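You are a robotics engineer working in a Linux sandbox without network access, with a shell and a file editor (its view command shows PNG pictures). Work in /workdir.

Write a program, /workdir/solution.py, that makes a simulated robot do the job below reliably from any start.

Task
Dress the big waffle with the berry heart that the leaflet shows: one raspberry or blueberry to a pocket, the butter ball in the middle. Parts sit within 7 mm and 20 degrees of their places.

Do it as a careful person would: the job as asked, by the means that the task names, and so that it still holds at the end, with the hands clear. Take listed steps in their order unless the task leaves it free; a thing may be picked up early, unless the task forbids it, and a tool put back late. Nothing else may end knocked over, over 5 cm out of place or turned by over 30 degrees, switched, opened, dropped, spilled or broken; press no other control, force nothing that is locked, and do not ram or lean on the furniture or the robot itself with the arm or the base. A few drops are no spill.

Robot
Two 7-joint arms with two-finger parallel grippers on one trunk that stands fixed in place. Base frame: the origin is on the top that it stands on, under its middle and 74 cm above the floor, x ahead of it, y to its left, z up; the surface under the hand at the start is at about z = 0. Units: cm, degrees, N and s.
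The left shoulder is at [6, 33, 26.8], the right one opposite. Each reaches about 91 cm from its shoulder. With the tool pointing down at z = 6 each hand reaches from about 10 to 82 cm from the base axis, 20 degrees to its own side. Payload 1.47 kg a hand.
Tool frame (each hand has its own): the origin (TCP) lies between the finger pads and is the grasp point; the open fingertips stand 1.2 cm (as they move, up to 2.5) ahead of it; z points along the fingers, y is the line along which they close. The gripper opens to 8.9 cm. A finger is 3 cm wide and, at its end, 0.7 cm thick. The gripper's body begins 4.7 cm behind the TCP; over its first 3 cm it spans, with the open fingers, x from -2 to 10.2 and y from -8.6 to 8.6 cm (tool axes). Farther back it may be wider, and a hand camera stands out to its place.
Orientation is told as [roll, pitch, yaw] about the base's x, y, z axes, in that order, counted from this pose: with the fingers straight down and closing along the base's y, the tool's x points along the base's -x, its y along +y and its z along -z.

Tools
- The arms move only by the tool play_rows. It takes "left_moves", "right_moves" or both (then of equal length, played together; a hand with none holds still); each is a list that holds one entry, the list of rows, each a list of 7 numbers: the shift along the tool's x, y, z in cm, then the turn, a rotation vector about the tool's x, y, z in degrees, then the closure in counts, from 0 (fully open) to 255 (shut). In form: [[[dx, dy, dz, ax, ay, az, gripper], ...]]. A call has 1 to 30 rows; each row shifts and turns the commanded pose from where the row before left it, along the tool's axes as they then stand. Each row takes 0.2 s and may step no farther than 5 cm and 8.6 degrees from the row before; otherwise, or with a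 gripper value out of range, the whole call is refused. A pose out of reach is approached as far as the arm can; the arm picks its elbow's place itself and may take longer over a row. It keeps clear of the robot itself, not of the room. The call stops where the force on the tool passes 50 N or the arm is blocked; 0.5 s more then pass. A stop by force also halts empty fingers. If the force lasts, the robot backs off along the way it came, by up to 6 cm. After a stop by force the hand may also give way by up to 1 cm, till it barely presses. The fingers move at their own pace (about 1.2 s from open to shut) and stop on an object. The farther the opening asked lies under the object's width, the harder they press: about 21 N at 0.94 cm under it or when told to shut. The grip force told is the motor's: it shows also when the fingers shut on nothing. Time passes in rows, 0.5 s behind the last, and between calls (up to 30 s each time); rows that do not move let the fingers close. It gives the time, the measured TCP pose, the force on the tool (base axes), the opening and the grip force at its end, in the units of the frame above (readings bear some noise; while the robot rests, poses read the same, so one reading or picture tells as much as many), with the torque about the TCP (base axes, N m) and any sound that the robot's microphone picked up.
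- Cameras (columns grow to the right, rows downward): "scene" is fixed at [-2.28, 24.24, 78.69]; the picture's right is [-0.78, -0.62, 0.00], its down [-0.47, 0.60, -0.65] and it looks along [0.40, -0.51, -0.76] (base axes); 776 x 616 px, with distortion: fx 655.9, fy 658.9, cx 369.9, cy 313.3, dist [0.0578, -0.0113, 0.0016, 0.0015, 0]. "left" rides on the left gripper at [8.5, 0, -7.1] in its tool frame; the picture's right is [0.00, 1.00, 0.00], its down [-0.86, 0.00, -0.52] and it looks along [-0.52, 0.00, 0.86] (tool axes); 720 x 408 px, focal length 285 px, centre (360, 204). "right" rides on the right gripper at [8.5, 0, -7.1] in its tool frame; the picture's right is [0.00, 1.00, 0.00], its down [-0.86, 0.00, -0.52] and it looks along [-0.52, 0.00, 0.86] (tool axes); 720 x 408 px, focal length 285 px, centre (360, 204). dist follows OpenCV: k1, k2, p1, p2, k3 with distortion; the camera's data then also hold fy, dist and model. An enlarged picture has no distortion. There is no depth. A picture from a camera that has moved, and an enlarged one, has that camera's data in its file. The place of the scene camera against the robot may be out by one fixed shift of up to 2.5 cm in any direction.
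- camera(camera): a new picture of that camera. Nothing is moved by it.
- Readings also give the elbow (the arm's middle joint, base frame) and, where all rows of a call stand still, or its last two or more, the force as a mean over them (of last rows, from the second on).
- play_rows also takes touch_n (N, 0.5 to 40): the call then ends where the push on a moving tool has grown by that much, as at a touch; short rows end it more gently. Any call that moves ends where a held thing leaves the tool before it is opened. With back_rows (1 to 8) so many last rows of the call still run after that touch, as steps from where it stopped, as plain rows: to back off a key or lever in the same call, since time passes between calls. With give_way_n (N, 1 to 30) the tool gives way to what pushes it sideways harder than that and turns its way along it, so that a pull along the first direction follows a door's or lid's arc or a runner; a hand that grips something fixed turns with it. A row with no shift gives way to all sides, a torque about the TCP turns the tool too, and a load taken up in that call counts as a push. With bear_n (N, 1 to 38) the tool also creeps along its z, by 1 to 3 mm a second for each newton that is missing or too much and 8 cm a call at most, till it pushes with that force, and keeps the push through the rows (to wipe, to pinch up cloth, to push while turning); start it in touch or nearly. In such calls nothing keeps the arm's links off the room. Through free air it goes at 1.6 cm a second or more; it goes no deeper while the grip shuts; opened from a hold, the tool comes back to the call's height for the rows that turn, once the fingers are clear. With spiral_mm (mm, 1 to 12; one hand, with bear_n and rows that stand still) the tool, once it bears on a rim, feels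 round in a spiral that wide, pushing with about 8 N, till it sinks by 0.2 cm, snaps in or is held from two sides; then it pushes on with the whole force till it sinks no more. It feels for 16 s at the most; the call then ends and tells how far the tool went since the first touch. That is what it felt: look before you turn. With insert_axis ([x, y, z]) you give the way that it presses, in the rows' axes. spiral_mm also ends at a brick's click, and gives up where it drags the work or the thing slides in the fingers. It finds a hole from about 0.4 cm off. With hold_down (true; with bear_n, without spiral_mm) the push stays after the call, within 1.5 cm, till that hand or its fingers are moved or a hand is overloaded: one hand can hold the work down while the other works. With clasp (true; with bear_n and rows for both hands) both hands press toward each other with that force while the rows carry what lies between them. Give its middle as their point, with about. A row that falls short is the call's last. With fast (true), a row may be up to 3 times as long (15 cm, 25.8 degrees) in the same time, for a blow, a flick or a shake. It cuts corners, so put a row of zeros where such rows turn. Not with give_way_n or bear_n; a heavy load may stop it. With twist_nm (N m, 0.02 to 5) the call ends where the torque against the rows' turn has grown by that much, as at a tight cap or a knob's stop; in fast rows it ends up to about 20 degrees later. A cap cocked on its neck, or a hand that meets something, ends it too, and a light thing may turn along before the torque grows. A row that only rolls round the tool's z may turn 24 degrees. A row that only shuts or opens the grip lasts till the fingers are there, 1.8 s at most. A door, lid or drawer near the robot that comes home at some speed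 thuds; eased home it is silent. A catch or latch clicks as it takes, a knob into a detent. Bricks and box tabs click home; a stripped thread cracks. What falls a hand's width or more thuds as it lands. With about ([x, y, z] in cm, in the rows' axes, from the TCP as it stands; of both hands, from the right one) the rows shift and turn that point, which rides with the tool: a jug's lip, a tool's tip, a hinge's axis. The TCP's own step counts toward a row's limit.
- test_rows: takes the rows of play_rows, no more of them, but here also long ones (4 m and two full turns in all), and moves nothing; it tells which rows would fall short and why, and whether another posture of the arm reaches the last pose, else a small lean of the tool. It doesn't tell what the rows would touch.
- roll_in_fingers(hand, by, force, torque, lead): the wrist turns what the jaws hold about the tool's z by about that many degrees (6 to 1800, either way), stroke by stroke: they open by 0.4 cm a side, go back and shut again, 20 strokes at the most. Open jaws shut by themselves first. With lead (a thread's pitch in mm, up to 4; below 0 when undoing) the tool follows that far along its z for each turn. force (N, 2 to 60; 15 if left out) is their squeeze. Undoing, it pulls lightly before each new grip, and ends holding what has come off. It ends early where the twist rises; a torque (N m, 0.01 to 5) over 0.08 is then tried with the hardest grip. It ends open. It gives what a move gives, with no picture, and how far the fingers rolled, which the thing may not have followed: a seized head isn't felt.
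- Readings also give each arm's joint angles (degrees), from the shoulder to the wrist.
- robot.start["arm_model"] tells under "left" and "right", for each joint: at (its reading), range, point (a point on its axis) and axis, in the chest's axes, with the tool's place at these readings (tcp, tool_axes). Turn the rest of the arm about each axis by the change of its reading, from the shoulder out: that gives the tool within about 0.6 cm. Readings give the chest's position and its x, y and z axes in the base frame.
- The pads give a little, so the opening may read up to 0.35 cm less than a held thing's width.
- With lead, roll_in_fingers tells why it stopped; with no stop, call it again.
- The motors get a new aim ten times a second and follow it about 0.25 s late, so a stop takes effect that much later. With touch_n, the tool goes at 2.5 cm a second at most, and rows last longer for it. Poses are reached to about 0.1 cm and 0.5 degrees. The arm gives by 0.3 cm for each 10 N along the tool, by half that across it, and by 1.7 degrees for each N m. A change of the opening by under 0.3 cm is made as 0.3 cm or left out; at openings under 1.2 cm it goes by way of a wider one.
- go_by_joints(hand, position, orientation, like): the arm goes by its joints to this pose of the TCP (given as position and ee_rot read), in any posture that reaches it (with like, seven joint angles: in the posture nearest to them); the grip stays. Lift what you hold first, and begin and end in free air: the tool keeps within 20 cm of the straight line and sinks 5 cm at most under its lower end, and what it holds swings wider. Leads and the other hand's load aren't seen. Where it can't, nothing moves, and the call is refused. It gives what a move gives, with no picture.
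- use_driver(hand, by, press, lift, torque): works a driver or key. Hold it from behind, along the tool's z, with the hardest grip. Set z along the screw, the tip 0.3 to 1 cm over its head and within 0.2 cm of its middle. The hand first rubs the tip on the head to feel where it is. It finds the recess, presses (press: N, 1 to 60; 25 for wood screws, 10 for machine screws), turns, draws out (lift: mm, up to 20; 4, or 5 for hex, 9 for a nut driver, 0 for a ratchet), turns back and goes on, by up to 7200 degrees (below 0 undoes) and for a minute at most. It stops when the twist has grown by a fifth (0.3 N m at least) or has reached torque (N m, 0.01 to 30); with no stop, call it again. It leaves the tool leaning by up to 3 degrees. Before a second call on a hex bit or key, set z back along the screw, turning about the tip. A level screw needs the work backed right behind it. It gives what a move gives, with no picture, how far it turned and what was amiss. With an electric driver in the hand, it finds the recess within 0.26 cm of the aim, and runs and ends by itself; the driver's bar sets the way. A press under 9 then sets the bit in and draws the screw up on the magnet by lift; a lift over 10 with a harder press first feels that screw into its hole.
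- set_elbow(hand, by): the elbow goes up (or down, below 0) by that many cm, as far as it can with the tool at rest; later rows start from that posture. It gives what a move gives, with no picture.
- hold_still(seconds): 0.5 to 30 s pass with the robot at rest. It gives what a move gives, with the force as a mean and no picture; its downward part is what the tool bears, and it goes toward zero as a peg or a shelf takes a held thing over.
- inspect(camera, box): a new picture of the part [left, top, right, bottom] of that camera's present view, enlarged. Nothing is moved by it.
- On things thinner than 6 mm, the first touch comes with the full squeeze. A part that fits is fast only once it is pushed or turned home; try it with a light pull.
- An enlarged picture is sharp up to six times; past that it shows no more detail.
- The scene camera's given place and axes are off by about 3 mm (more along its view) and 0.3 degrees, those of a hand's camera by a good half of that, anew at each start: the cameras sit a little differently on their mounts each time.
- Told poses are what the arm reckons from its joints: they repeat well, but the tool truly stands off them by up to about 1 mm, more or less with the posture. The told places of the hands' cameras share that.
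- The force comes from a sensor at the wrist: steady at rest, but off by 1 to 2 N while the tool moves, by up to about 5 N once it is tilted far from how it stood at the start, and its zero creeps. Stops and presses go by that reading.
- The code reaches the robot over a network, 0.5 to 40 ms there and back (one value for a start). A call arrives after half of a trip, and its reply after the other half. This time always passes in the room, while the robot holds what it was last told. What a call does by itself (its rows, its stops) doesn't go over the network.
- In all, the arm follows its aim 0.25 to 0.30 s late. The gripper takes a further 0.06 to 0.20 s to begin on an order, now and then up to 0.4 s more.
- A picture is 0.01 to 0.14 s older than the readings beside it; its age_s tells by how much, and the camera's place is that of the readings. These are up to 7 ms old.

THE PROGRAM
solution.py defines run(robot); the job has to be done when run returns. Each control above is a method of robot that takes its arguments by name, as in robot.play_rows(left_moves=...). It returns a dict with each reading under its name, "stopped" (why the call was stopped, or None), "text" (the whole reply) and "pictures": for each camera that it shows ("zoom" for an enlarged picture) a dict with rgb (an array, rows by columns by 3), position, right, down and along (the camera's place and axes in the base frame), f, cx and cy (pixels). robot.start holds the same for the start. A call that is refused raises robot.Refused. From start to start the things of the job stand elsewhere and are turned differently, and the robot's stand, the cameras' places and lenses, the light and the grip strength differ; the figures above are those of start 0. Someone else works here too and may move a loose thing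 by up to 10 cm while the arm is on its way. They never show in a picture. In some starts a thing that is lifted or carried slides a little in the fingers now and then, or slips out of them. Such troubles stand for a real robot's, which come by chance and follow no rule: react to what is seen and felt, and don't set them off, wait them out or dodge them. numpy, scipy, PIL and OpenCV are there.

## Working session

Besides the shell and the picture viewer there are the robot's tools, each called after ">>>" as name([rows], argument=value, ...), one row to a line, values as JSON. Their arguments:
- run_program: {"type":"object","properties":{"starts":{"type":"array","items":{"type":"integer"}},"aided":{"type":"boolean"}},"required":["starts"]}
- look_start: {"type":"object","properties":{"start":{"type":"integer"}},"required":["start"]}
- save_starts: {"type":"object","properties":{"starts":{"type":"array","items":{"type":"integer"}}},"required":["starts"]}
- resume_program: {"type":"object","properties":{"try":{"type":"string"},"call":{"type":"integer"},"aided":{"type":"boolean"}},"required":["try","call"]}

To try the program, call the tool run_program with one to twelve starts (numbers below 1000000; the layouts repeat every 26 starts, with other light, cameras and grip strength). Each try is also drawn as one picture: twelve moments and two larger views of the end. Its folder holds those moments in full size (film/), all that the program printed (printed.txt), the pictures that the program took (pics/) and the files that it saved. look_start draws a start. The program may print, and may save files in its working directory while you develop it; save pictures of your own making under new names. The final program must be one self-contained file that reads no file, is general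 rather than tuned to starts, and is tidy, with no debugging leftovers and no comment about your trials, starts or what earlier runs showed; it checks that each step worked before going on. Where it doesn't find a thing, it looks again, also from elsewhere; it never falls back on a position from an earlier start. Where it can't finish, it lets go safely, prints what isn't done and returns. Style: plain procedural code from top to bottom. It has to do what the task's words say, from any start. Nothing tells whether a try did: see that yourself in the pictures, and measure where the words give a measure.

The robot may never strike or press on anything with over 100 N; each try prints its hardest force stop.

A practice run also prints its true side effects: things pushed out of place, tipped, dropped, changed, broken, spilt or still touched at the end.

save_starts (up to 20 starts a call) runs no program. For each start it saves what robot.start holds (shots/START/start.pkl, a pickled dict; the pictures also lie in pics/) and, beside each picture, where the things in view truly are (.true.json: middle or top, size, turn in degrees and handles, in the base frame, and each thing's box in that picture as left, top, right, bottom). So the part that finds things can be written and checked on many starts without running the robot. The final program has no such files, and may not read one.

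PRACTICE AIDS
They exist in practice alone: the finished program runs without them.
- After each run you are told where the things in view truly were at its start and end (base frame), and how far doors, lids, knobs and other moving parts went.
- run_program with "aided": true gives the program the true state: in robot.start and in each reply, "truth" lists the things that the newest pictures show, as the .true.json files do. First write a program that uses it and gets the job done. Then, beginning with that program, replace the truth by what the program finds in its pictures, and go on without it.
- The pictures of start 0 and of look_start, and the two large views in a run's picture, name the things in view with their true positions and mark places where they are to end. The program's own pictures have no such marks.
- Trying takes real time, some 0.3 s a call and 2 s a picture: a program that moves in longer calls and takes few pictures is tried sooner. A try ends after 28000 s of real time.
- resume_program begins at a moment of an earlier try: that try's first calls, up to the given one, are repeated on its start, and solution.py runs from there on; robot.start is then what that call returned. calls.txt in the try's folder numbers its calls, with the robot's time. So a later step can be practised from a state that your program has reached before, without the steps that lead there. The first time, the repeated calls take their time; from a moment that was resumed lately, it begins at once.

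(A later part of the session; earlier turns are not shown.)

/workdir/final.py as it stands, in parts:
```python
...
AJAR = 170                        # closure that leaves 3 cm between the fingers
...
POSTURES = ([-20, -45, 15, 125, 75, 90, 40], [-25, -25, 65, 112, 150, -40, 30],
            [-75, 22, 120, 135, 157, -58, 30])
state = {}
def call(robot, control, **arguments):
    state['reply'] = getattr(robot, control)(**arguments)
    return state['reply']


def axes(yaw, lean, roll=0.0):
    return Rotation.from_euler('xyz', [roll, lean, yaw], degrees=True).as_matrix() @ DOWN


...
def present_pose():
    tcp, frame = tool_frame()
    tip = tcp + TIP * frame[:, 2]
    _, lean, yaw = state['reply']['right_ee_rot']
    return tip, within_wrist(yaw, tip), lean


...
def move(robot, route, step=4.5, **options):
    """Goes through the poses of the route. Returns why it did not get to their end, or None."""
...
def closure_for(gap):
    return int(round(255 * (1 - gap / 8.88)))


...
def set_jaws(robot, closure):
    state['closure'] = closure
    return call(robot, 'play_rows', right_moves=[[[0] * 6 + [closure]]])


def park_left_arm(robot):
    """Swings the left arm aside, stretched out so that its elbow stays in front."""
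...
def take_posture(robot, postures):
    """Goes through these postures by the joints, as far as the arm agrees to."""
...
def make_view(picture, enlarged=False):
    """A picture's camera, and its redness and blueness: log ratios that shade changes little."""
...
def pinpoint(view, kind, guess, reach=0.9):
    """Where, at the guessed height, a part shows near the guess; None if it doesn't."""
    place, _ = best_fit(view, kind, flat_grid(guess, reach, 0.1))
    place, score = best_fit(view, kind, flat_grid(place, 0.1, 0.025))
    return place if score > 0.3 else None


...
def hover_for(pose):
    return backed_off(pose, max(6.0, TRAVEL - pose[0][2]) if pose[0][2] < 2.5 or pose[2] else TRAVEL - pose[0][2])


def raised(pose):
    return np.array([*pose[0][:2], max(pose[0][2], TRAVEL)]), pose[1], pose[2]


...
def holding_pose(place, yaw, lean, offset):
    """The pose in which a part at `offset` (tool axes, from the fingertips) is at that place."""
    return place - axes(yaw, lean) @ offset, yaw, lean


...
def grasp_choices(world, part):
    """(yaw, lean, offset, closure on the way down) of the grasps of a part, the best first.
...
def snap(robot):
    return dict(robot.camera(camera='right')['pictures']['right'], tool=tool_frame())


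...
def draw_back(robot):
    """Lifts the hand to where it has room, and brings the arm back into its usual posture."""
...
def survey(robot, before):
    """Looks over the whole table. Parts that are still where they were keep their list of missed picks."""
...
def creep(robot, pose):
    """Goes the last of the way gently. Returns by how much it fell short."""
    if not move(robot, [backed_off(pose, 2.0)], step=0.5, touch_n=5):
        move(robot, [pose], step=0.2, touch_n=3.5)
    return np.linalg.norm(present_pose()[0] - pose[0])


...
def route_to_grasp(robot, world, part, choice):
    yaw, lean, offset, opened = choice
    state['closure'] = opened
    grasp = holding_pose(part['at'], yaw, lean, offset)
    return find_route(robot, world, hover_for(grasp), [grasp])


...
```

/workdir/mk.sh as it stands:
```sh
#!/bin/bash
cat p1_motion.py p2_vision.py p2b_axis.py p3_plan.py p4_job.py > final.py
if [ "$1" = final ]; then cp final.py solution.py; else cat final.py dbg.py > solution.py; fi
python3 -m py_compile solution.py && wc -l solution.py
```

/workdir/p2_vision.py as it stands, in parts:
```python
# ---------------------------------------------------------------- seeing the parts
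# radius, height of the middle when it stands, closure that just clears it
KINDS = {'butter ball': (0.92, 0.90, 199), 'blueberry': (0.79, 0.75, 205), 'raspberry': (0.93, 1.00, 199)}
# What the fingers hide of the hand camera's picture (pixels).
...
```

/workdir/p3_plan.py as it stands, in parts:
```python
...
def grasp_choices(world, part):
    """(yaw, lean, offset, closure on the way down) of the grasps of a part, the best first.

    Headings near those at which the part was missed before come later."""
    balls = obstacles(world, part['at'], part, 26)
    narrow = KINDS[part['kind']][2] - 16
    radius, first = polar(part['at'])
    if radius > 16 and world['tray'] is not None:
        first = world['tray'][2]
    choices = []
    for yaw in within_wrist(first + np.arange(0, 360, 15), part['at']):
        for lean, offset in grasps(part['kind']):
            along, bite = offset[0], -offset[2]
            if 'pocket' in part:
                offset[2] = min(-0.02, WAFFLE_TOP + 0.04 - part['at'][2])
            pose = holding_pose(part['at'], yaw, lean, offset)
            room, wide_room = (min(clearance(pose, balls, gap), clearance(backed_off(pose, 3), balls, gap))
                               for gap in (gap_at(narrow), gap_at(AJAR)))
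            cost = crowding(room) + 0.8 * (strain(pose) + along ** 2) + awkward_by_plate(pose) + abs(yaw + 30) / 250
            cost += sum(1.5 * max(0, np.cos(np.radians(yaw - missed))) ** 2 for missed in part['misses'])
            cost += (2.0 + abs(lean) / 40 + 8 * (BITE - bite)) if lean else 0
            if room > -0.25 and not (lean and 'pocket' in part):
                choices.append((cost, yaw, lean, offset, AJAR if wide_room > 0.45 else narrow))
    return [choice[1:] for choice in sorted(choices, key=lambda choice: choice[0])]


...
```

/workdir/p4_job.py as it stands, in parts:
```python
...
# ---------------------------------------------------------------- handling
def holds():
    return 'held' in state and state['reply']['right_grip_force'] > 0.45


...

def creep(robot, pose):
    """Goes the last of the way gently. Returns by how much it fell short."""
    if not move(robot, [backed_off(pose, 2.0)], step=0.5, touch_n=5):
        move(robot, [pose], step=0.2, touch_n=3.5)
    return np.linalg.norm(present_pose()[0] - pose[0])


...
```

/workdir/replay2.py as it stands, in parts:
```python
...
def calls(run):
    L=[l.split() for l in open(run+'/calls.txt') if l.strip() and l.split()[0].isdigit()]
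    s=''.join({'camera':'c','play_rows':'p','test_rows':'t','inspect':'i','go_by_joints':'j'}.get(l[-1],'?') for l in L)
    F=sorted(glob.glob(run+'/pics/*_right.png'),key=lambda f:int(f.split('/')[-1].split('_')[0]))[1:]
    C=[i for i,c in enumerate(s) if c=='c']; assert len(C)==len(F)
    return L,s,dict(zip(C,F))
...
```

```bash
cd /workdir && sed -n 92,112p runs/086_start385/calls.txt | cut -c1-200; cat t33.py
```

```text
92 122.1 s test_rows
93 125.0 s play_rows
94 125.0 s camera
95 125.1 s test_rows
96 127.7 s play_rows
97 130.4 s play_rows
98 131.6 s play_rows
99 133.1 s play_rows
100 133.8 s play_rows
101 135.0 s play_rows
102 136.2 s play_rows
103 137.8 s play_rows
104 138.6 s play_rows
105 139.8 s play_rows
106 140.9 s play_rows
107 141.9 s play_rows
108 143.2 s play_rows
109 144.4 s play_rows
110 146.1 s play_rows
111 146.1 s test_rows
112 147.9 s play_rows
import sys
from replay2 import *
for r in sorted(glob.glob('runs/%s*'%sys.argv[1])):
    L,s,f=calls(r)
    M=list(re.finditer(r'(?:p{1,3}c){9,}',s))
    print(r[-3:],'surveys',[m.group().count('c') for m in M],'printed',repr(open(r+'/printed.txt').read()[:200]))
    for m in M[1:-1]: print('     before survey at t',L[m.start()][1],re.sub('t{4,}',lambda k:'T%d'%len(k.group()),s[:m.start()])[-34:])
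```

```bash
cd /workdir && for f in runs/077*/log.txt; do awk '$1=="rasp" && $2==0' $f | grep -A2 -E " 1\.[89] [0-9.]+ [0-9.]+ [0-9.]+$" | head -12; done; echo; for f in runs/078*/log.txt; do grep -A1 -E "^.... [13] [0-9]+ [0-9.]+ [0-9]+ [0-9.]+ [0-9.]+ (1\.[5-9]|2\.0) " $f | grep -v '^--' | paste - - ; done | head -50; cat runs/087_start385/printed.txt | cut -c1-600 | head -20;  cat runs/088_start385/printed.txt | cut -c1-600 | head
```

```text
rasp 0 7 1.95 208 1.93 0.0 1.8 1.93 0.1 1.2
rasp 0 8 1.93 208 1.73 1.9 1.3 1.73 1.9 1.1
rasp 0 9 1.95 208 1.73 1.2 1.4 1.73 0.4 1.1
rasp 0 0 1.95 208 1.92 0.0 1.9 1.92 0.2 1.1
rasp 0 1 1.92 208 1.73 1.8 1.3 1.73 2.3 1.2
rasp 0 2 1.92 208 1.73 2.0 1.3 1.73 2.6 1.2
--
rasp 0 5 1.95 208 1.92 0.1 1.9 1.92 0.0 1.1
rasp 0 6 1.92 208 1.66 1.2 1.3 1.66 1.7 1.2
rasp 0 7 1.95 208 1.92 0.0 1.9 1.92 0.1 1.1
rasp 0 8 1.92 208 1.73 1.6 1.3 1.73 2.1 1.1
rasp 0 9 1.98 208 1.73 2.4 1.3 1.73 2.3 1.1

butt 3 1 1.75 208 1.85 1.1 1.9 1.85 1.5 0.8	butt 4 2 2.15 208 1.72 5.3 1.1 1.72 5.8 0.8
butt 3 6 1.91 208 1.91 1.9 1.8 1.91 1.9 0.7	butt 4 7 2.15 208 1.82 7.2 1.1 1.82 7.0 0.7
butt 1 9 1.91 208 1.95 2.9 1.9 1.95 2.4 0.7	butt 2 10 2.48 208 1.75 0.1 1.3 1.75 0.1 0.8
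butt 3 11 1.95 208 1.72 8.7 2.0 1.65 10.1 1.3	butt 4 12 2.31 208 1.72 6.5 1.9 1.72 5.6 0.7
butt 1 14 1.88 208 1.75 0.4 1.9 1.75 0.5 0.7	butt 2 15 2.51 208 1.72 3.0 1.3 1.72 2.7 0.8
butt 3 16 1.91 208 1.85 0.0 1.8 1.85 0.1 0.8	butt 4 17 2.21 208 1.72 2.6 1.2 2.77 0.1 1.9
blue 3 7 1.72 214 1.55 0.1 1.8 1.55 0.0 0.8	blue 4 8 1.95 214 1.55 0.1 1.1 1.55 0.1 0.7
rasp 3 0 1.95 208 1.91 0.2 1.8 1.91 0.2 0.7	rasp 4 1 2.21 208 1.82 0.1 1.1 1.82 0.0 0.8
rasp 1 9 1.95 208 1.91 0.0 1.8 1.91 0.0 0.7	rasp 2 10 2.51 208 1.72 1.7 1.4 1.72 1.5 0.7
rasp 1 19 1.95 208 1.91 0.0 1.9 1.91 0.0 0.7	rasp 3 0 1.91 208 1.75 2.6 1.4 1.75 2.5 0.7
rasp 1 5 1.91 208 1.72 3.0 1.5 1.72 2.1 0.7	rasp 2 6 2.51 208 1.75 2.9 1.3 1.75 3.2 0.8
rasp 3 19 1.92 208 1.83 0.0 1.9 1.83 0.0 0.7	rasp 0 0 2.52 208 1.83 0.1 1.2 1.83 0.1 0.7
rasp 3 17 1.95 208 1.92 0.2 1.9 1.92 0.2 0.8	rasp 4 18 2.19 208 1.83 0.6 1.2 1.83 0.5 0.8
rasp 3 4 2.01 208 1.83 0.0 1.9 1.83 0.0 0.7	rasp 4 5 2.25 208 1.83 0.1 1.2 1.83 0.0 0.8
butt 3 0 2.01 208 1.88 0.0 1.9 1.88 0.0 0.8	butt 4 1 2.21 208 1.82 0.0 1.2 1.82 0.0 0.8
blue 1 13 1.72 214 1.58 0.1 1.9 1.58 0.1 0.8	blue 2 14 2.28 214 1.72 0.0 1.9 1.72 0.0 0.7
blue 1 11 1.75 214 1.58 2.5 1.6 1.58 2.5 0.8	blue 2 12 2.28 214 1.58 3.2 1.3 1.58 3.6 0.8
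blue 3 6 1.75 214 1.55 0.1 1.9 1.55 0.1 0.7	blue 4 7 1.95 214 1.55 0.0 1.2 1.55 0.0 0.7
rasp 3 8 1.91 208 1.91 0.0 1.9 1.91 0.0 0.7	rasp 4 9 2.21 208 1.82 0.0 1.7 1.82 0.0 0.8
blue 1 8 1.72 214 1.61 0.0 1.9 1.61 0.1 0.7	blue 2 9 2.29 214 1.69 0.0 1.9 1.69 0.1 0.7
blue 3 10 1.69 214 1.69 0.1 1.8 1.69 0.0 0.8	blue 0 0 2.29 214 1.64 0.9 1.1 1.64 0.4 0.8
blue 1 11 1.72 214 1.56 0.1 1.9 1.56 0.2 0.7	blue 2 12 2.29 214 1.48 0.1 1.4 1.48 0.1 0.7
blue 3 8 1.72 214 1.64 1.2 1.9 1.64 0.4 0.7	blue 4 9 2.03 214 1.64 0.4 1.2 1.64 0.2 0.7
rasp 1 11 1.95 208 1.79 0.1 1.9 1.79 0.1 0.7	rasp 2 12 2.52 208 1.92 0.1 2.0 1.92 0.2 0.8
rasp 3 15 1.92 208 1.77 0.1 1.9 1.77 0.1 0.7	rasp 4 16 2.29 208 1.77 0.0 1.1 1.77 0.1 0.8
rasp 1 3 1.95 208 1.77 2.0 1.5 1.77 1.9 0.7	rasp 2 4 2.52 208 1.77 3.1 1.4 1.77 3.2 0.7
rasp 3 2 1.93 208 1.75 0.0 1.9 1.75 0.1 0.7	rasp 4 3 2.27 208 1.75 0.1 1.6 1.75 0.1 0.8
rasp 1 10 1.93 208 1.85 0.0 1.9 1.85 0.0 0.7	rasp 3 0 1.95 208 1.75 2.1 1.4 1.75 3.2 0.7
rasp 1 10 1.93 208 1.75 0.0 1.9 1.75 0.0 0.7	rasp 3 0 1.95 208 1.75 2.4 1.4 1.75 2.1 0.7
blue 3 18 1.79 214 1.67 0.1 1.9 1.67 0.1 0.8	blue 4 19 2.01 214 1.60 0.1 1.1 1.60 0.0 0.8
blue 1 0 1.79 214 1.60 0.0 1.9 1.60 0.0 0.8	blue 2 1 2.28 214 1.67 0.0 2.0 1.67 0.0 0.7
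blue 3 2 1.79 214 1.67 0.1 1.9 1.67 0.0 0.7	blue 0 0 2.28 214 1.60 0.0 1.2 1.60 0.0 0.7
blue 1 1 1.79 214 1.67 0.1 1.9 1.67 0.1 0.8	blue 2 2 2.28 214 1.67 0.0 1.9 1.67 0.1 0.8
rasp 3 6 2.01 208 1.75 2.9 1.5 1.75 3.1 0.7	rasp 4 7 2.20 208 1.82 0.5 1.2 1.82 0.5 0.7
rasp 1 9 1.98 208 1.82 0.2 1.9 1.82 0.2 0.7	rasp 2 10 2.51 208 1.94 0.2 1.9 1.94 0.1 0.8
rasp 3 3 1.98 208 1.79 0.0 1.9 1.79 0.2 0.7	rasp 4 4 2.20 208 1.79 0.0 1.1 1.79 0.0 0.8
blue 1 1 1.73 214 1.63 0.0 1.9 1.63 0.0 0.7	blue 2 2 2.32 214 1.45 0.0 1.3 1.45 0.1 0.8
rasp 3 18 1.91 208 1.79 0.2 1.9 1.79 0.1 0.7	rasp 4 19 2.21 208 1.79 0.1 1.2 1.79 0.1 0.7
rasp 1 5 1.91 208 1.84 0.0 1.9 1.84 0.1 0.7	rasp 2 6 2.53 208 1.91 0.0 1.9 1.91 0.0 0.7
rasp 3 7 1.91 208 1.91 0.0 1.9 1.91 0.1 0.7	rasp 0 0 2.53 208 1.84 0.6 1.1 1.84 0.8 0.7
rasp 3 7 1.96 208 1.84 0.2 1.9 1.84 0.1 0.7	rasp 4 8 2.23 208 1.79 0.0 1.1 1.79 0.0 0.8
blue 3 9 1.73 214 1.60 0.0 1.9 1.60 0.1 0.7	blue 4 10 1.98 214 1.60 0.1 1.1 1.60 0.0 0.8
blue 1 7 1.76 214 1.57 2.6 1.6 1.57 2.8 0.7	blue 2 8 2.37 214 1.57 3.0 1.3 1.57 2.4 0.8
blue 1 17 1.73 214 1.57 0.0 1.9 1.57 0.1 0.7	blue 2 18 2.27 214 1.47 0.1 1.3 1.47 0.0 0.8
rasp 1 3 1.92 208 1.76 0.1 1.9 1.76 0.0 0.7	rasp 2 4 2.50 208 1.66 0.1 1.3 1.66 0.0 0.8
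rasp 3 18 1.92 208 1.82 0.0 1.9 1.82 0.0 0.7	rasp 4 19 2.24 208 1.82 0.0 1.1 1.82 0.1 0.7
rasp 1 5 1.95 208 1.92 0.1 1.8 1.92 0.0 0.8	rasp 2 6 2.53 208 1.73 2.3 1.3 1.73 2.3 0.8
rasp 1 17 1.95 208 1.92 0.0 1.9 1.92 0.0 0.7	rasp 3 0 1.92 208 1.73 2.3 1.3 1.73 2.1 0.8
[133.8, 1.6, 0.1, [45.82, -14.22, 3.34], [-0.2, -0.2, -29.7], [-0.1, 0.0, 0.0], None]
[190.0, 2.96, 0.1, [45.79, -14.23, 3.51], [0.1, 0.0, -14.9], [-0.1, 0.2, 0.0], None]
```

```bash
cd /workdir && diff probe_text.py bak2/final_v3.py; ls -d runs/*start358; cp probe_text.py solution.py; python3 - <<'EOF'
import glob
for r in glob.glob('runs/*_start358'):
    if r.startswith('runs/089'): continue
    L=[l.split() for l in open(r+'/calls.txt') if l[0].isdigit()]
    print(r,len(L))
    for i in range(3,len(L)-3):
        if all(L[j][3]=='play_rows' for j in range(i,i+8) if j<len(L)) and L[i-1][3]=='test_rows' and i+8<len(L):
            print('  ',L[i][0],[round(float(L[j][1])-float(L[j-1][1]),1) for j in range(i,i+9)])
EOF
```

```text
1048,1050d1047
<     if robot.start['clock'] > 1:
<         print([robot.start[k] for k in ('clock', 'right_opening', 'right_grip_force', 'right_position', 'right_ee_rot', 'right_force', 'stopped')])
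<         return
runs/073_start358
runs/074_start358
runs/075_start358
runs/076_start358
runs/077_start358
runs/078_start358
runs/089_start358
runs/074_start358 82
runs/076_start358 81
runs/073_start358 506
   76 [2.7, 3.0, 1.1, 1.5, 0.7, 1.2, 0.9, 0.9, 0.8]
   95 [2.7, 2.9, 1.2, 1.7, 0.7, 0.9, 1.2, 1.0, 1.3]
   114 [2.7, 2.9, 1.2, 1.6, 0.8, 1.1, 1.1, 1.0, 1.2]
runs/075_start358 81
runs/078_start358 1441
runs/077_start358 904
```

>>> resume_program(try="086_start385", call=98)

```text
start 385: the program ran to its end; ended at 132 s after 0 calls; force stops 0; side effects: none; picture: runs/090_start385/film.png
truly, at the start (base frame, cm): raspberry middle [34.0, -11.5, 1.4], turned -32.0 degrees; raspberry middle [7.2, -21.3, 1.0], turned -70.0 degrees; raspberry middle [51.4, -17.1, 1.4], turned 125.0 degrees; blueberry middle [51.2, -35.6, 0.8], turned 43.0 degrees; raspberry middle [36.5, -25.2, 1.0], turned 20.0 degrees; blueberry middle [46.8, -6.6, 1.2], turned 13.0 degrees; raspberry middle [21.0, -13.1, 1.0], turned -155.0 degrees; raspberry middle [15.5, -12.3, 1.0], turned -71.0 degrees; blueberry middle [15.2, -5.7, 0.8], turned 1.0 degrees; butter ball middle [41.4, -16.3, 1.3], turned -96.0 degrees; blueberry middle [45.7, -14.2, 1.2], turned -46.0 degrees; raspberry middle [51.5, -25.4, 1.0], turned -120.0 degrees; raspberry middle [12.5, -20.5, 1.0], turned 106.0 degrees; blueberry middle [27.2, -24.2, 0.8], turned -105.0 degrees; raspberry middle [18.0, -36.7, 1.0], turned 60.0 degrees; raspberry middle [19.8, -28.5, 1.0], turned -99.0 degrees
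truly, at the end (base frame, cm): raspberry middle [34.0, -11.5, 1.4], turned -32.0 degrees; raspberry middle [7.2, -21.3, 1.0], turned -70.0 degrees; raspberry middle [51.4, -17.1, 1.4], turned 125.0 degrees; blueberry middle [51.2, -35.6, 0.8], turned 43.0 degrees; raspberry middle [36.5, -25.2, 1.0], turned 20.0 degrees; blueberry middle [46.8, -6.6, 1.2], turned 13.0 degrees; raspberry middle [21.0, -13.1, 1.0], turned -155.0 degrees; raspberry middle [15.5, -12.3, 1.0], turned -71.0 degrees; blueberry middle [35.9, -43.7, 3.2], turned -90.0 degrees; butter ball middle [35.9, -41.0, 3.3], turned -97.0 degrees; blueberry middle [45.7, -14.2, 1.2], turned -46.0 degrees; raspberry middle [51.5, -25.4, 1.0], turned -120.0 degrees; raspberry middle [12.5, -20.5, 1.0], turned 106.0 degrees; blueberry middle [35.9, -38.3, 3.2], turned -161.0 degrees; raspberry middle [18.0, -36.7, 1.0], turned 60.0 degrees; raspberry middle [19.8, -28.5, 1.0], turned -99.0 degrees
[131.6, 1.72, 0.1, [45.82, -14.22, 3.34], [-0.2, -0.2, -29.7], [-0.1, 0.1, 0.0], None]
```

```bash
cd /workdir && cat > grip6.py <<'EOF'

REPEAT = 20
def run(robot):
    state.update(reply=robot.start, closure=AJAR, mount=np.zeros(6))
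    out = open('log.txt', 'w')
    park_left_arm(robot); take_posture(robot, POSTURES)
    world = survey(robot, None)
    rng = np.random.default_rng(1)
    S = lambda c: [0] * 6 + [int(c)]
    def M(*cs): return [[0, 0, -0.1 * (-1) ** i, 0, 0, 0, int(c)] for i, c in enumerate(cs)]
    def play(rows):
        t = state['reply']['clock']; r = call(robot, 'play_rows', right_moves=[rows]); state['closure'] = rows[-1][6]
        return '%.2f %.1f %.1f' % (r['right_opening'], r['right_grip_force'], r['clock'] - t)
    for n, part in enumerate(sorted(world['parts'], key=lambda p: p['kind'])):
        k = part['kind']
        for choice in [c for c in grasp_choices(world, part) if c[1] == 0][:4]:
            route = route_to_grasp(robot, world, part, choice)
            if route: break
        else: continue
        yaw, lean, off, opened = choice
        if move(robot, route): draw_back(robot); continue
        place = pinpoint(make_view(snap(robot)), k, part['at'])
        if place is None: continue
        pose = holding_pose(place, yaw, 0, off)
        if creep(robot, pose) > 0.3:
            move(robot, [hover_for(pose)]); continue
        empty = 0
        for i in range(REPEAT * (3 if k == 'blueberry' else 2) // 2):
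            if i and i % 4 == 0: move(robot, [(pose[0] + axes(yaw, 0) @ [rng.uniform(-.15, .15), (-1) ** i * rng.uniform(0, .1), 0], yaw + (i % 8) * 3 - 7 * (i % 3), 0)], step=1)
            c = (211 if k == 'blueberry' else 206) + i % 2
            s = play([S(opened), S(c - 9)]).split()[0]
            got = play(M(c, c, c - 5, c - 5))
            f = state['reply']['right_grip_force']
            last = play([S(closure_for(state['reply']['right_opening']))])
            print(k[:4], n, i, c, s, got, last, file=out, flush=True)
            empty = empty + 1 if max(f, state['reply']['right_grip_force']) < .35 else 0
            if i % 4 == 3 or empty > 3: set_jaws(robot, opened)
            if empty > 3: break
        set_jaws(robot, opened)
        move(robot, [hover_for(pose)])
    move(robot, [raised(present_pose())])
EOF
cat final.py grip6.py > solution.py && python3 -m py_compile solution.py
```

```text
(no output)
```

>>> run_program(starts=[358,385,340,343,364])

```text
start 358: the program ran to its end; ended at 1723 s after 1396 calls; force stops 0; side effects: heart raspberry broken; picture: runs/091_start358/film.png
truly, at the start (base frame, cm): raspberry middle [41.5, -9.2, 1.4], turned -71.0 degrees; raspberry middle [34.7, -24.6, 1.0], turned 164.0 degrees; raspberry middle [51.3, -22.1, 1.0], turned -43.0 degrees; blueberry middle [21.9, -20.8, 0.8], turned 25.0 degrees; raspberry middle [27.6, -9.2, 1.4], turned 97.0 degrees; blueberry middle [36.7, -8.5, 1.2], turned -8.0 degrees; raspberry middle [30.6, -26.4, 1.0], turned -178.0 degrees; raspberry middle [51.6, -26.6, 1.0], turned 3.0 degrees; blueberry middle [48.6, -10.4, 1.2], turned -15.0 degrees; butter ball middle [49.6, -6.6, 1.3], turned -24.0 degrees; blueberry middle [14.0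, -13.8, 0.8], turned 25.0 degrees; raspberry middle [18.4, -14.1, 1.0], turned 177.0 degrees; raspberry middle [34.9, -16.3, 1.4], turned -12.0 degrees; blueberry middle [38.6, -22.1, 0.8], turned 11.0 degrees; raspberry middle [26.1, -13.0, 1.4], turned -172.0 degrees; raspberry middle [44.4, -14.7, 1.4], turned 152.0 degrees
truly, at the end (base frame, cm): raspberry middle [41.7, -9.2, 1.4], turned -70.0 degrees; raspberry middle [34.7, -24.8, 1.0], turned 162.0 degrees; raspberry middle [51.4, -22.1, 1.0], turned -43.0 degrees; blueberry middle [21.7, -20.7, 0.8], turned 30.0 degrees; raspberry middle [27.8, -9.5, 1.4], turned 101.0 degrees; blueberry middle [36.9, -8.7, 1.2], turned -6.0 degrees; raspberry middle [30.7, -26.5, 1.0], turned 179.0 degrees; raspberry middle [51.6, -26.6, 1.0], turned 5.0 degrees; blueberry middle [48.8, -10.4, 1.2], turned -22.0 degrees; butter ball middle [49.8, -6.6, 1.3], turned -23.0 degrees; blueberry middle [14.0, -13.7, 0.8], turned 29.0 degrees; raspberry middle [18.4, -14.1, 1.0], turned 179.0 degrees; raspberry middle [35.2, -16.4, 1.4], turned -14.0 degrees; blueberry middle [38.7, -22.1, 0.8], turned 19.0 degrees; raspberry middle [26.4, -13.3, 1.4], turned -169.0 degrees; raspberry middle [44.7, -14.7, 1.4], turned 153.0 degrees

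start 385: the program ran to its end; ended at 1555 s after 1230 calls; force stops 0; side effects: none; picture: runs/091_start385/film.png
truly, at the start (base frame, cm): raspberry middle [34.0, -11.5, 1.4], turned -32.0 degrees; raspberry middle [7.2, -21.3, 1.0], turned -70.0 degrees; raspberry middle [51.4, -17.1, 1.4], turned 125.0 degrees; blueberry middle [51.2, -35.6, 0.8], turned 43.0 degrees; raspberry middle [36.5, -25.2, 1.0], turned 20.0 degrees; blueberry middle [46.8, -6.6, 1.2], turned 13.0 degrees; raspberry middle [21.0, -13.1, 1.0], turned -155.0 degrees; raspberry middle [15.5, -12.3, 1.0], turned -71.0 degrees; blueberry middle [15.2, -5.7, 0.8], turned 1.0 degrees; butter ball middle [41.4, -16.3, 1.3], turned -96.0 degrees; blueberry middle [45.7, -14.2, 1.2], turned -46.0 degrees; raspberry middle [51.5, -25.4, 1.0], turned -120.0 degrees; raspberry middle [12.5, -20.5, 1.0], turned 106.0 degrees; blueberry middle [27.2, -24.2, 0.8], turned -105.0 degrees; raspberry middle [18.0, -36.7, 1.0], turned 60.0 degrees; raspberry middle [19.8, -28.5, 1.0], turned -99.0 degrees
truly, at the end (base frame, cm): raspberry middle [34.0, -11.5, 1.4], turned -29.0 degrees; raspberry middle [7.2, -21.3, 1.0], turned -70.0 degrees; raspberry middle [51.3, -17.1, 1.4], turned 119.0 degrees; blueberry middle [51.2, -35.5, 0.8], turned 45.0 degrees; raspberry middle [36.6, -25.3, 1.0], turned 18.0 degrees; blueberry middle [46.7, -6.7, 1.2], turned 19.0 degrees; raspberry middle [20.9, -13.1, 1.0], turned -158.0 degrees; raspberry middle [15.6, -12.4, 1.0], turned -67.0 degrees; blueberry middle [15.2, -5.5, 0.8], turned 4.0 degrees; butter ball middle [41.4, -16.2, 1.3], turned -96.0 degrees; blueberry middle [45.8, -14.2, 1.2], turned -39.0 degrees;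 raspberry middle [51.4, -25.4, 1.0], turned -115.0 degrees; raspberry middle [12.5, -20.3, 1.0], turned 109.0 degrees; blueberry middle [27.4, -24.2, 0.8], turned -102.0 degrees; raspberry middle [18.0, -36.7, 1.0], turned 60.0 degrees; raspberry middle [19.8, -28.5, 1.0], turned -99.0 degrees

start 340: the program ran to its end; ended at 1775 s after 1420 calls; force stops 0; side effects: none; picture: runs/091_start340/film.png
truly, at the start (base frame, cm): raspberry middle [35.0, -14.0, 1.0], turned -152.0 degrees; raspberry middle [40.2, -6.0, 1.4], turned -115.0 degrees; raspberry middle [34.1, -4.5, 1.4], turned -30.0 degrees; blueberry middle [40.2, 1.0, 1.2], turned -23.0 degrees; raspberry middle [26.9, -6.1, 1.4], turned -104.0 degrees; blueberry middle [50.5, 1.4, 1.2], turned -105.0 degrees; raspberry middle [14.7, -13.3, 1.0], turned 118.0 degrees; raspberry middle [51.1, -23.3, 1.0], turned -69.0 degrees; blueberry middle [8.0, -11.4, 0.8], turned -150.0 degrees; butter ball middle [52.1, -8.0, 1.3], turned -162.0 degrees; blueberry middle [44.4, -5.3, 1.2], turned -70.0 degrees; raspberry middle [18.0, -23.4, 1.0], turned 117.0 degrees; raspberry middle [46.8, -15.5, 1.0], turned -58.0 degrees; blueberry middle [30.1, -2.6, 1.2], turned -31.0 degrees; raspberry middle [10.2, -3.5, 1.0], turned 146.0 degrees; raspberry middle [19.5, -13.6, 1.0], turned 12.0 degrees
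truly, at the end (base frame, cm): raspberry middle [35.0, -14.1, 1.0], turned -151.0 degrees; raspberry middle [40.3, -5.9, 1.4], turned -118.0 degrees; raspberry middle [34.1, -4.5, 1.4], turned -32.0 degrees; blueberry middle [40.2, 1.0, 1.2], turned -28.0 degrees; raspberry middle [26.9, -6.1, 1.4], turned -102.0 degrees; blueberry middle [50.4, 1.5, 1.2], turned -106.0 degrees; raspberry middle [14.7, -13.3, 1.0], turned 119.0 degrees; raspberry middle [51.3, -23.3, 1.0], turned -69.0 degrees; blueberry middle [8.1, -11.3, 0.8], turned -156.0 degrees; butter ball middle [51.9, -7.8, 1.3], turned -149.0 degrees; blueberry middle [44.5, -5.2, 1.2], turned -66.0 degrees; raspberry middle [46.9, -15.5, 1.0], turned -59.0 degrees; blueberry middle [30.0, -2.5, 1.2], turned -28.0 degrees; raspberry middle [10.2, -3.5, 1.0], turned 147.0 degrees; raspberry middle [19.5, -13.5, 1.0], turned 12.0 degrees; mini mould middle [24.8, 10.4, 0.7], turned -90.0 degrees

start 343: the program ran to its end; ended at 1666 s after 1308 calls; force stops 0; side effects: heart raspberry broken; picture: runs/091_start343/film.png
truly, at the start (base frame, cm): raspberry middle [36.8, -26.0, 1.0], turned -150.0 degrees; raspberry middle [18.1, -28.4, 1.0], turned 24.0 degrees; raspberry middle [21.3, -10.3, 1.0], turned 65.0 degrees; blueberry middle [27.1, -23.1, 0.8], turned 114.0 degrees; raspberry middle [41.2, -8.7, 1.4], turned 14.0 degrees; blueberry middle [51.9, -23.7, 0.8], turned -162.0 degrees; raspberry middle [45.5, -9.2, 1.4], turned -107.0 degrees; raspberry middle [17.9, -17.5, 1.0], turned -31.0 degrees; blueberry middle [47.5, -25.6, 0.8], turned 166.0 degrees; butter ball middle [39.6, -21.5, 0.9], turned 17.0 degrees; blueberry middle [12.4, -17.5, 0.8],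 turned -79.0 degrees; raspberry middle [33.5, -21.7, 1.0], turned -33.0 degrees; raspberry middle [50.7, -16.3, 1.4], turned -7.0 degrees; blueberry middle [46.2, -15.1, 1.2], turned 95.0 degrees; raspberry middle [8.0, -15.9, 1.0], turned -97.0 degrees; raspberry middle [29.3, -7.2, 1.4], turned -115.0 degrees
truly, at the end (base frame, cm): raspberry middle [36.9, -26.1, 1.0], turned -153.0 degrees; raspberry middle [21.2, -10.3, 1.0], turned 65.0 degrees; blueberry middle [27.2, -23.0, 0.8], turned 113.0 degrees; raspberry middle [41.3, -8.7, 1.4], turned 12.0 degrees; blueberry middle [51.8, -23.5, 0.8], turned -157.0 degrees; raspberry middle [45.6, -9.2, 1.4], turned -108.0 degrees; raspberry middle [17.9, -17.5, 1.0], turned -26.0 degrees; blueberry middle [47.7, -25.7, 0.8], turned 159.0 degrees; butter ball middle [39.8, -21.6, 0.9], turned 17.0 degrees; blueberry middle [12.3, -17.4, 0.8], turned -74.0 degrees; raspberry middle [33.6, -21.8, 1.0], turned -32.0 degrees; raspberry middle [50.8, -16.3, 1.4], turned -7.0 degrees; blueberry middle [46.4, -15.1, 1.2], turned 97.0 degrees; raspberry middle [7.9, -15.8, 1.0], turned -97.0 degrees; raspberry middle [29.4, -7.2, 1.4], turned -121.0 degrees; mini mould middle [24.8, 0.4, 0.7], turned -90.0 degrees

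start 364: the program ran to its end; ended at 1773 s after 1413 calls; force stops 0; side effects: heart blueberry broken; picture: runs/091_start364/film.png
truly, at the start (base frame, cm): raspberry middle [30.7, -9.3, 1.4], turned -169.0 degrees; raspberry middle [36.4, -7.5, 1.4], turned 130.0 degrees; raspberry middle [43.9, -12.8, 1.4], turned -148.0 degrees; blueberry middle [47.8, -25.8, 0.8], turned 51.0 degrees; blueberry middle [11.4, -0.7, 0.8], turned 92.0 degrees; raspberry middle [37.4, -25.5, 1.0], turned 162.0 degrees; raspberry middle [50.5, -31.7, 1.0], turned 103.0 degrees; blueberry middle [30.1, -15.8, 1.2], turned 19.0 degrees; butter ball middle [50.1, -8.4, 1.3], turned 136.0 degrees; blueberry middle [41.4, -25.2, 0.8], turned 12.0 degrees; raspberry middle [26.2, -17.5, 1.4], turned 85.0 degrees; raspberry middle [16.9, -9.0, 1.0], turned 85.0 degrees; blueberry middle [40.3, -12.3, 1.2], turned -44.0 degrees; raspberry middle [30.2, -24.3, 1.0], turned 12.0 degrees; raspberry middle [50.5, -12.8, 1.4], turned -162.0 degrees; plunger middle [51.5, -59.8, 8.9], turned 0.0 degrees
truly, at the end (base frame, cm): raspberry middle [30.6, -9.3, 1.4], turned -169.0 degrees; raspberry middle [36.6, -7.5, 1.4], turned 132.0 degrees; raspberry middle [43.9, -12.8, 1.4], turned -150.0 degrees; blueberry middle [47.8, -25.7, 0.8], turned 48.0 degrees; blueberry middle [11.5, -0.6, 0.8], turned 91.0 degrees; raspberry middle [37.4, -25.6, 1.0], turned 162.0 degrees; raspberry middle [50.6, -31.7, 1.0], turned 104.0 degrees; blueberry middle [30.2, -15.8, 1.2], turned 17.0 degrees; butter ball middle [50.1, -8.4, 1.3], turned 134.0 degrees; blueberry middle [41.6, -25.2, 0.8], turned 9.0 degrees; raspberry middle [26.2, -17.4, 1.4], turned 83.0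 degrees; raspberry middle [16.9, -8.9, 1.0], turned 85.0 degrees; blueberry middle [40.3, -12.3, 1.2], turned -43.0 degrees; raspberry middle [30.2, -24.3, 1.0], turned 11.0 degrees; raspberry middle [50.5, -12.8, 1.4], turned -162.0 degrees; berry heart leaflet middle [64.5, -28.0, 13.3], turned -90.0 degrees
```

```bash
cd /workdir && cp bak2/final_v3.py solution.py && cat > gstat5.py <<'EOF'
import glob,sys,collections,numpy as np
G=collections.defaultdict(list)
for f in sorted(glob.glob('runs/%s*/log.txt'%sys.argv[1])):
    L=[l.split() for l in open(f)]
    series=collections.defaultdict(list)
    for w in L: series[w[1]].append(w)
    for S in series.values():
        F=[max(float(w[6]),float(w[9])) for w in S]
        if len(S)>=4 and max(F[-4:])<.35:
            print(f,'dead:'); [print('    ',' '.join(w)) for w in S[-7:]]
            S=S[:-3]
        for w in S: G[w[0],int(w[3])].append([float(x) for x in w[4:]])
for key in sorted(G):
    A=np.array(G[key]); F=(A[:,2]+A[:,5])/2
    print(key,'n',len(A),'long',(A[:,3]>1.6).sum(),'meanF pct',np.percentile(F,[5,25,50,75,95,100]).round(2),'>=.8: %.2f'%(F>=.8).mean(),'>=1: %.2f'%(F>=1).mean(),'reading sd %.2f'%(np.std((A[:,2]-A[:,5])[F>.6])/2**.5))
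EOF
python3 gstat5.py 091
```

```text
runs/091_start343/log.txt dead:
     rasp 11 0 206 2.01 1.82 0.9 1.3 1.82 1.5 0.8
     rasp 11 1 207 1.95 1.85 0.1 1.9 1.85 0.0 0.8
     rasp 11 2 206 1.95 1.95 0.1 1.9 1.95 0.1 0.8
     rasp 11 3 207 1.95 1.95 0.0 1.9 1.95 0.0 0.7
     rasp 11 4 206 1.95 1.95 0.1 2.0 1.95 0.0 0.7
runs/091_start358/log.txt dead:
     rasp 7 6 206 2.05 1.76 0.4 1.3 1.76 0.0 0.8
     rasp 7 7 207 1.95 1.73 1.0 1.3 1.73 1.2 0.8
     rasp 7 8 206 1.98 1.79 1.9 1.3 1.79 1.6 0.8
     rasp 7 9 207 1.95 1.79 0.1 1.9 1.79 0.1 0.7
     rasp 7 10 206 1.98 1.98 0.1 1.9 1.98 0.1 0.7
     rasp 7 11 207 1.98 1.66 0.1 1.3 1.66 0.0 0.7
     rasp 7 12 206 1.98 1.98 0.0 1.9 1.98 0.0 0.7
runs/091_start364/log.txt dead:
     blue 0 20 211 1.80 1.63 1.9 1.3 1.63 1.7 0.8
     blue 0 21 212 1.80 1.63 1.2 1.4 1.63 1.9 0.7
     blue 0 22 211 1.80 1.63 1.7 1.3 1.63 1.9 0.8
     blue 0 23 212 1.80 1.67 0.1 1.9 1.67 0.1 0.7
     blue 0 24 211 1.87 1.80 0.1 1.9 1.80 0.0 0.8
     blue 0 25 212 1.80 1.53 0.0 1.4 1.53 0.2 0.7
     blue 0 26 211 1.80 1.80 0.0 1.9 1.80 0.0 0.8
('blue', 211) n 372 long 34 meanF pct [0.05 0.85 1.25 1.8  2.5  4.8 ] >=.8: 0.79 >=1: 0.66 reading sd 0.29
('blue', 212) n 372 long 2 meanF pct [1.13 1.5  1.8  2.05 2.65 4.6 ] >=.8: 0.99 >=1: 0.98 reading sd 0.30
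('butt', 206) n 50 long 4 meanF pct [0.07 1.08 1.83 2.2  3.   4.6 ] >=.8: 0.80 >=1: 0.76 reading sd 0.31
('butt', 207) n 50 long 6 meanF pct [0.1  1.75 2.07 2.49 2.93 5.  ] >=.8: 0.88 >=1: 0.88 reading sd 0.50
('rasp', 206) n 446 long 39 meanF pct [0.05 0.7  1.05 1.4  2.1  3.65] >=.8: 0.71 >=1: 0.55 reading sd 0.32
('rasp', 207) n 446 long 8 meanF pct [0.75 1.3  1.6  1.95 2.55 3.85] >=.8: 0.94 >=1: 0.90 reading sd 0.30
```

```bash
cd /workdir && mkdir -p bak2/v3parts && cp p1_motion.py p2_vision.py p2b_axis.py p3_plan.py p4_job.py dbg.py bak2/v3parts/ && python3 - <<'EOF'
import re
def sub(path, old, new, count=1):
    s=open(path).read(); assert s.count(old)>=1, (path, old)
    open(path,'w').write(s.replace(old,new) if count==0 else s.replace(old,new,count))
sub('p2_vision.py', "closure that just clears it", "closure that presses it lightly")
sub('p2_vision.py', "(0.92, 0.90, 199), 'blueberry': (0.79, 0.75, 205), 'raspberry': (0.93, 1.00, 199)", "(0.92, 0.90, 206), 'blueberry': (0.79, 0.75, 211), 'raspberry': (0.93, 1.00, 206)")
sub('p3_plan.py', "KINDS[part['kind']][2] - 16", "KINDS[part['kind']][2] - 22")
s=open('p4_job.py').read()
a=s.index('def holds():'); b=s.index('def creep(')
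s=s[:a]+'''def holds(robot):
    """Whether the fingers still press on the part taken. A light press may read low, so it is read again."""
    for _ in range(4 if 'held' in state else 0):
        if state['reply']['right_grip_force'] > 0.35:
            return True
        call(robot, 'hold_still', seconds=0.5)
    return False


def grip(robot, kind, opened):
    """Closes on a soft part with 1 to 2 N. Says whether it is between the fingers.

    Jaws that stop a millimetre short of the opening asked may go on to their full squeeze. So they
    are asked for only a little less than the part's width, and the next row takes even that back:
    a change too small to be made, which leaves the light press as it is."""
    for further in (0, 0, 1, 1, 2, 3):
        closure = KINDS[kind][2] + further
        set_jaws(robot, closure - 9)
        closed = call(robot, 'play_rows', right_moves=[[[0, 0, -0.1, 0, 0, 0, closure],
                                                       [0, 0, 0.1, 0, 0, 0, closure - 5]]])
        kept = set_jaws(robot, closure_for(closed['right_opening']))
        if (closed['right_grip_force'] + kept['right_grip_force']) / 2 > 0.97:
            return True
        set_jaws(robot, opened)
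    return False


'''+s[b:].replace('holds()','holds(robot)')
s=s.replace('holds()','holds(robot)')
open('p4_job.py','w').write(s)
EOF
grep -n "holds\|\[2\]" p2_vision.py p2b_axis.py p3_plan.py p4_job.py | grep -i "holds\|KINDS"; cat dbg.py
```

```text
p3_plan.py:147:    narrow = KINDS[part['kind']][2] - 22
p4_job.py:93:    if not holds(robot):
p4_job.py:101:            world['parts'] += [state['held']] if holds(robot) else []
p4_job.py:111:def holds(robot):
p4_job.py:127:        closure = KINDS[kind][2] + further
p4_job.py:187:            return holds(robot)
p4_job.py:194:    if creep(robot, pose) > 0.5 or not holds(robot):
p4_job.py:207:    lowest = place[2] - KINDS[part['kind']][1] + 0.12 + 1.5 * abs(np.sin(np.radians(lean)))
p4_job.py:231:    if move(robot, route) or not holds(robot) or not lower_and_let_go(robot, pose):
p4_job.py:256:    if move(robot, route) or not holds(robot):
p4_job.py:296:    if not holds(robot):
p4_job.py:335:    if holds(robot):


# ================= debugging wrappers
import time as _time, pickle as _pickle
np.set_printoptions(suppress=True, precision=2, linewidth=200)
_T = {'truth': None, 'log': []}
def _near(p, kind=None):
    T = [t for t in (_T['truth'] or []) if t['name'] in KINDS and kind in (None, t['name'])]
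    if not T or p is None: return ''
    t = min(T, key=lambda t: np.linalg.norm(np.array(t['centre']) - p))
    return 'TRUE %s d=%s tilt=%s' % (t['centre'], np.array(t['centre']) - p, t['tilt'])
class _Spy:
    def __init__(s, r): s.r = r; s.start = r.start; s.Refused = r.Refused; s.tests = 0; s.n = 0
    def __getattr__(s, name):
        def f(**kw):
            r = getattr(s.r, name)(**kw)
            if name == 'test_rows': s.tests += 1
            if r.get('truth') and r.get('pictures'): _T['truth'] = r['truth']
            if r.get('pictures'):
                s.n += 1
                _T['log'].append((name, r.get('truth'), {k: state['reply'].get(k) for k in ('right_position', 'right_ee_rot', 'right_opening', 'clock')}))
            if r.get('stopped'): print('   STOPPED t=%s' % r['clock'], r['stopped'], r['right_position'], r['right_force'], r['right_opening'], r['right_grip_force'])
            if name == 'play_rows' and ('sound' in r['text'].lower() or 'thud' in r['text']): print('   SOUND', [l for l in r['text'].split('\n') if 'sound' in l.lower() or 'thud' in l])
            return r
        return f
def _wrap(name, after):
    f = globals()[name]
    def g(*a, **k):
        r = f(*a, **k); after(r, *a, **k); return r
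    globals()[name] = g
def _clock(): return 't=%.0f' % state['reply']['clock']
def _und(w, pictures):
    if w is None: print('no world'); return
    print(_clock(), 'WORLD', len(pictures), 'pics', len(w['parts']), 'parts', sum('pocket' in p for p in w['parts']), 'seated; waffle', w['waffle'], 'tray', w['tray'], 'leaflet', w['leaflet'], 'mount', state['mount'], 'clutter', len(w['clutter']))
_wrap('understand', _und)
def _zoom(view, kind, at, tag):
    u, v = project(view, at)
    u, v = int(np.clip(u, 60, 660)), int(np.clip(v, 34, 374))
    z = _T['robot'].r.inspect(camera='right', box=[u - 60, v - 34, u + 60, v + 34])
    p = dict(z['pictures']['zoom']); rgb = p.pop('rgb')
    _T['zooms'].append(dict(p, jpg=cv2.imencode('.png', rgb)[1], kind=kind, at=at, tag=tag, tool=tool_frame(), truth=_T['truth'], box=(u - 60, v - 34), white=state['white'], eye=view['eye'], axes=view['axes']))
def _pin(r, view, kind, guess, *a):
    print('   pinpoint', kind, guess, '->', r, _near(r if r is not None else guess, kind))
    if _ZOOM: _zoom(view, kind, guess if r is None else r, 'pin')
_ZOOM = False
_T['zooms'] = []
_wrap('pinpoint', _pin)
def _held(r, view, kind, expected, frame):
    tip = tool_frame()[0] + TIP * frame[:, 2]
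    T = [t for t in (_T['truth'] or []) if t['name'] == kind]
    s = ''
    if T:
        t = min(T, key=lambda t: np.linalg.norm(np.array(t['centre']) - tip)); s = 'TRUE %s tilt %s' % ((t['centre'] - tip) @ frame, t['tilt'])
    print('   held', (expected - tip) @ frame, '->', (expected - tip) @ frame + [r, 0, 0], s, 'gf', state['reply']['right_grip_force'], 'open', state['reply']['right_opening'], 'slide %.2f' % r, 'SLID' if r > 0.21 else '')
_wrap('slide_seen', _held)
_wrap('move', lambda r, robot, route, *a, **k: r in ('out of reach', 'fell short') and print('   UNREACHED', _clock(), r, route[-1], present_pose(), [l for l in state['reply']['text'].split('\n') if 'reach' in l]))
_wrap('next_step', lambda r, robot, world: not r and 'held' in state and not holds() and print('   LOST', _clock(), state['held']['kind'], state['reply']['right_opening'], state['reply']['right_grip_force']))
_wrap('creep', lambda r, robot, pose: print('   creep', '%.2f' % r, 'SHORT ' + state['reply']['text'][:300] if r > 0.3 else '', pose[0], 'yaw %.0f lean %.0f' % pose[1:], 'err', present_pose()[0] - pose[0], 'F', state['reply']['right_force']))
_wrap('pick', lambda r, robot, world, part, *a: print(_clock(), 'PICK', part['kind'], part['at'], '->', r, part.get('offset'), 'gf', state['reply']['right_grip_force'], 'open', state['reply']['right_opening'], 'tests', robot.tests))
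_wrap('set_down', lambda r, robot, world, part, *a: print(_clock(), 'SET', part['kind'], part['at'], r, 'tests', robot.tests))
_wrap('put_in_pocket', lambda r, robot, world, part, pocket: print(_clock(), 'PUT', part['kind'], pocket, r, 'waffle', world['waffle']))
_wrap('grip', lambda r, robot, kind, opened: print('   grip', r, 'from', opened, state['reply']['right_opening'], state['reply']['right_grip_force']))
_run = run
def run(robot):
    t0 = _time.time()
    import io, contextlib, traceback
    buf = io.StringIO()
    try:
        with contextlib.redirect_stdout(buf):
            try: _T['robot'] = _Spy(robot); _run(_T['robot'])
            except Exception: traceback.print_exc(file=buf); print('CRASH')
    finally:
        open('log.txt', 'w').write(buf.getvalue())
        out = buf.getvalue()
        print({k: out.count(k) for k in ('STOPPED', 'SHORT', 'False', 'WORLD', 'SET ', 'CRASH', 'SLID', 'UNREACHED', 'LOST', 'SOUND', 'refused', 'keeps its') if k in out})
        _pickle.dump(_T['log'], open('log.pkl', 'wb')); _pickle.dump(_T['zooms'], open('zooms.pkl', 'wb'))
        print([l for l in out.split('\n') if 'Not done' in l])
        print('END', _clock(), 'real %.0f' % (_time.time() - t0), [(t['name'][:4], t['tilt']) for t in (_T['truth'] or []) if t['tilt'] > 5])
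```

```bash
cd /workdir && python3 - <<'EOF'
s=open('dbg.py').read()
s=s.replace("not r and 'held' in state and not holds() and","not r and 'held' in state and state['reply']['right_grip_force'] < .35 and")
s=s.replace("            r = getattr(s.r, name)(**kw)\n","            if name == 'hold_still': print('   REREAD', state['reply']['right_grip_force'], state['reply']['right_opening'])\n            r = getattr(s.r, name)(**kw)\n            if name == 'play_rows' and len(kw.get('right_moves', [[]])[0]) == 2 and kw['right_moves'][0][0][2] == -0.1: print('   CLOSE', kw['right_moves'][0][0][6], r['right_opening'], r['right_grip_force'], '%.1f' % (r['clock'] - state['reply']['clock']))\n")
s=s.replace("('STOPPED', 'SHORT',","('CLOSE', 'REREAD', 'STOPPED', 'SHORT',")
open('dbg.py','w').write(s)
EOF
./mk.sh
```

```text
1151 solution.py
```

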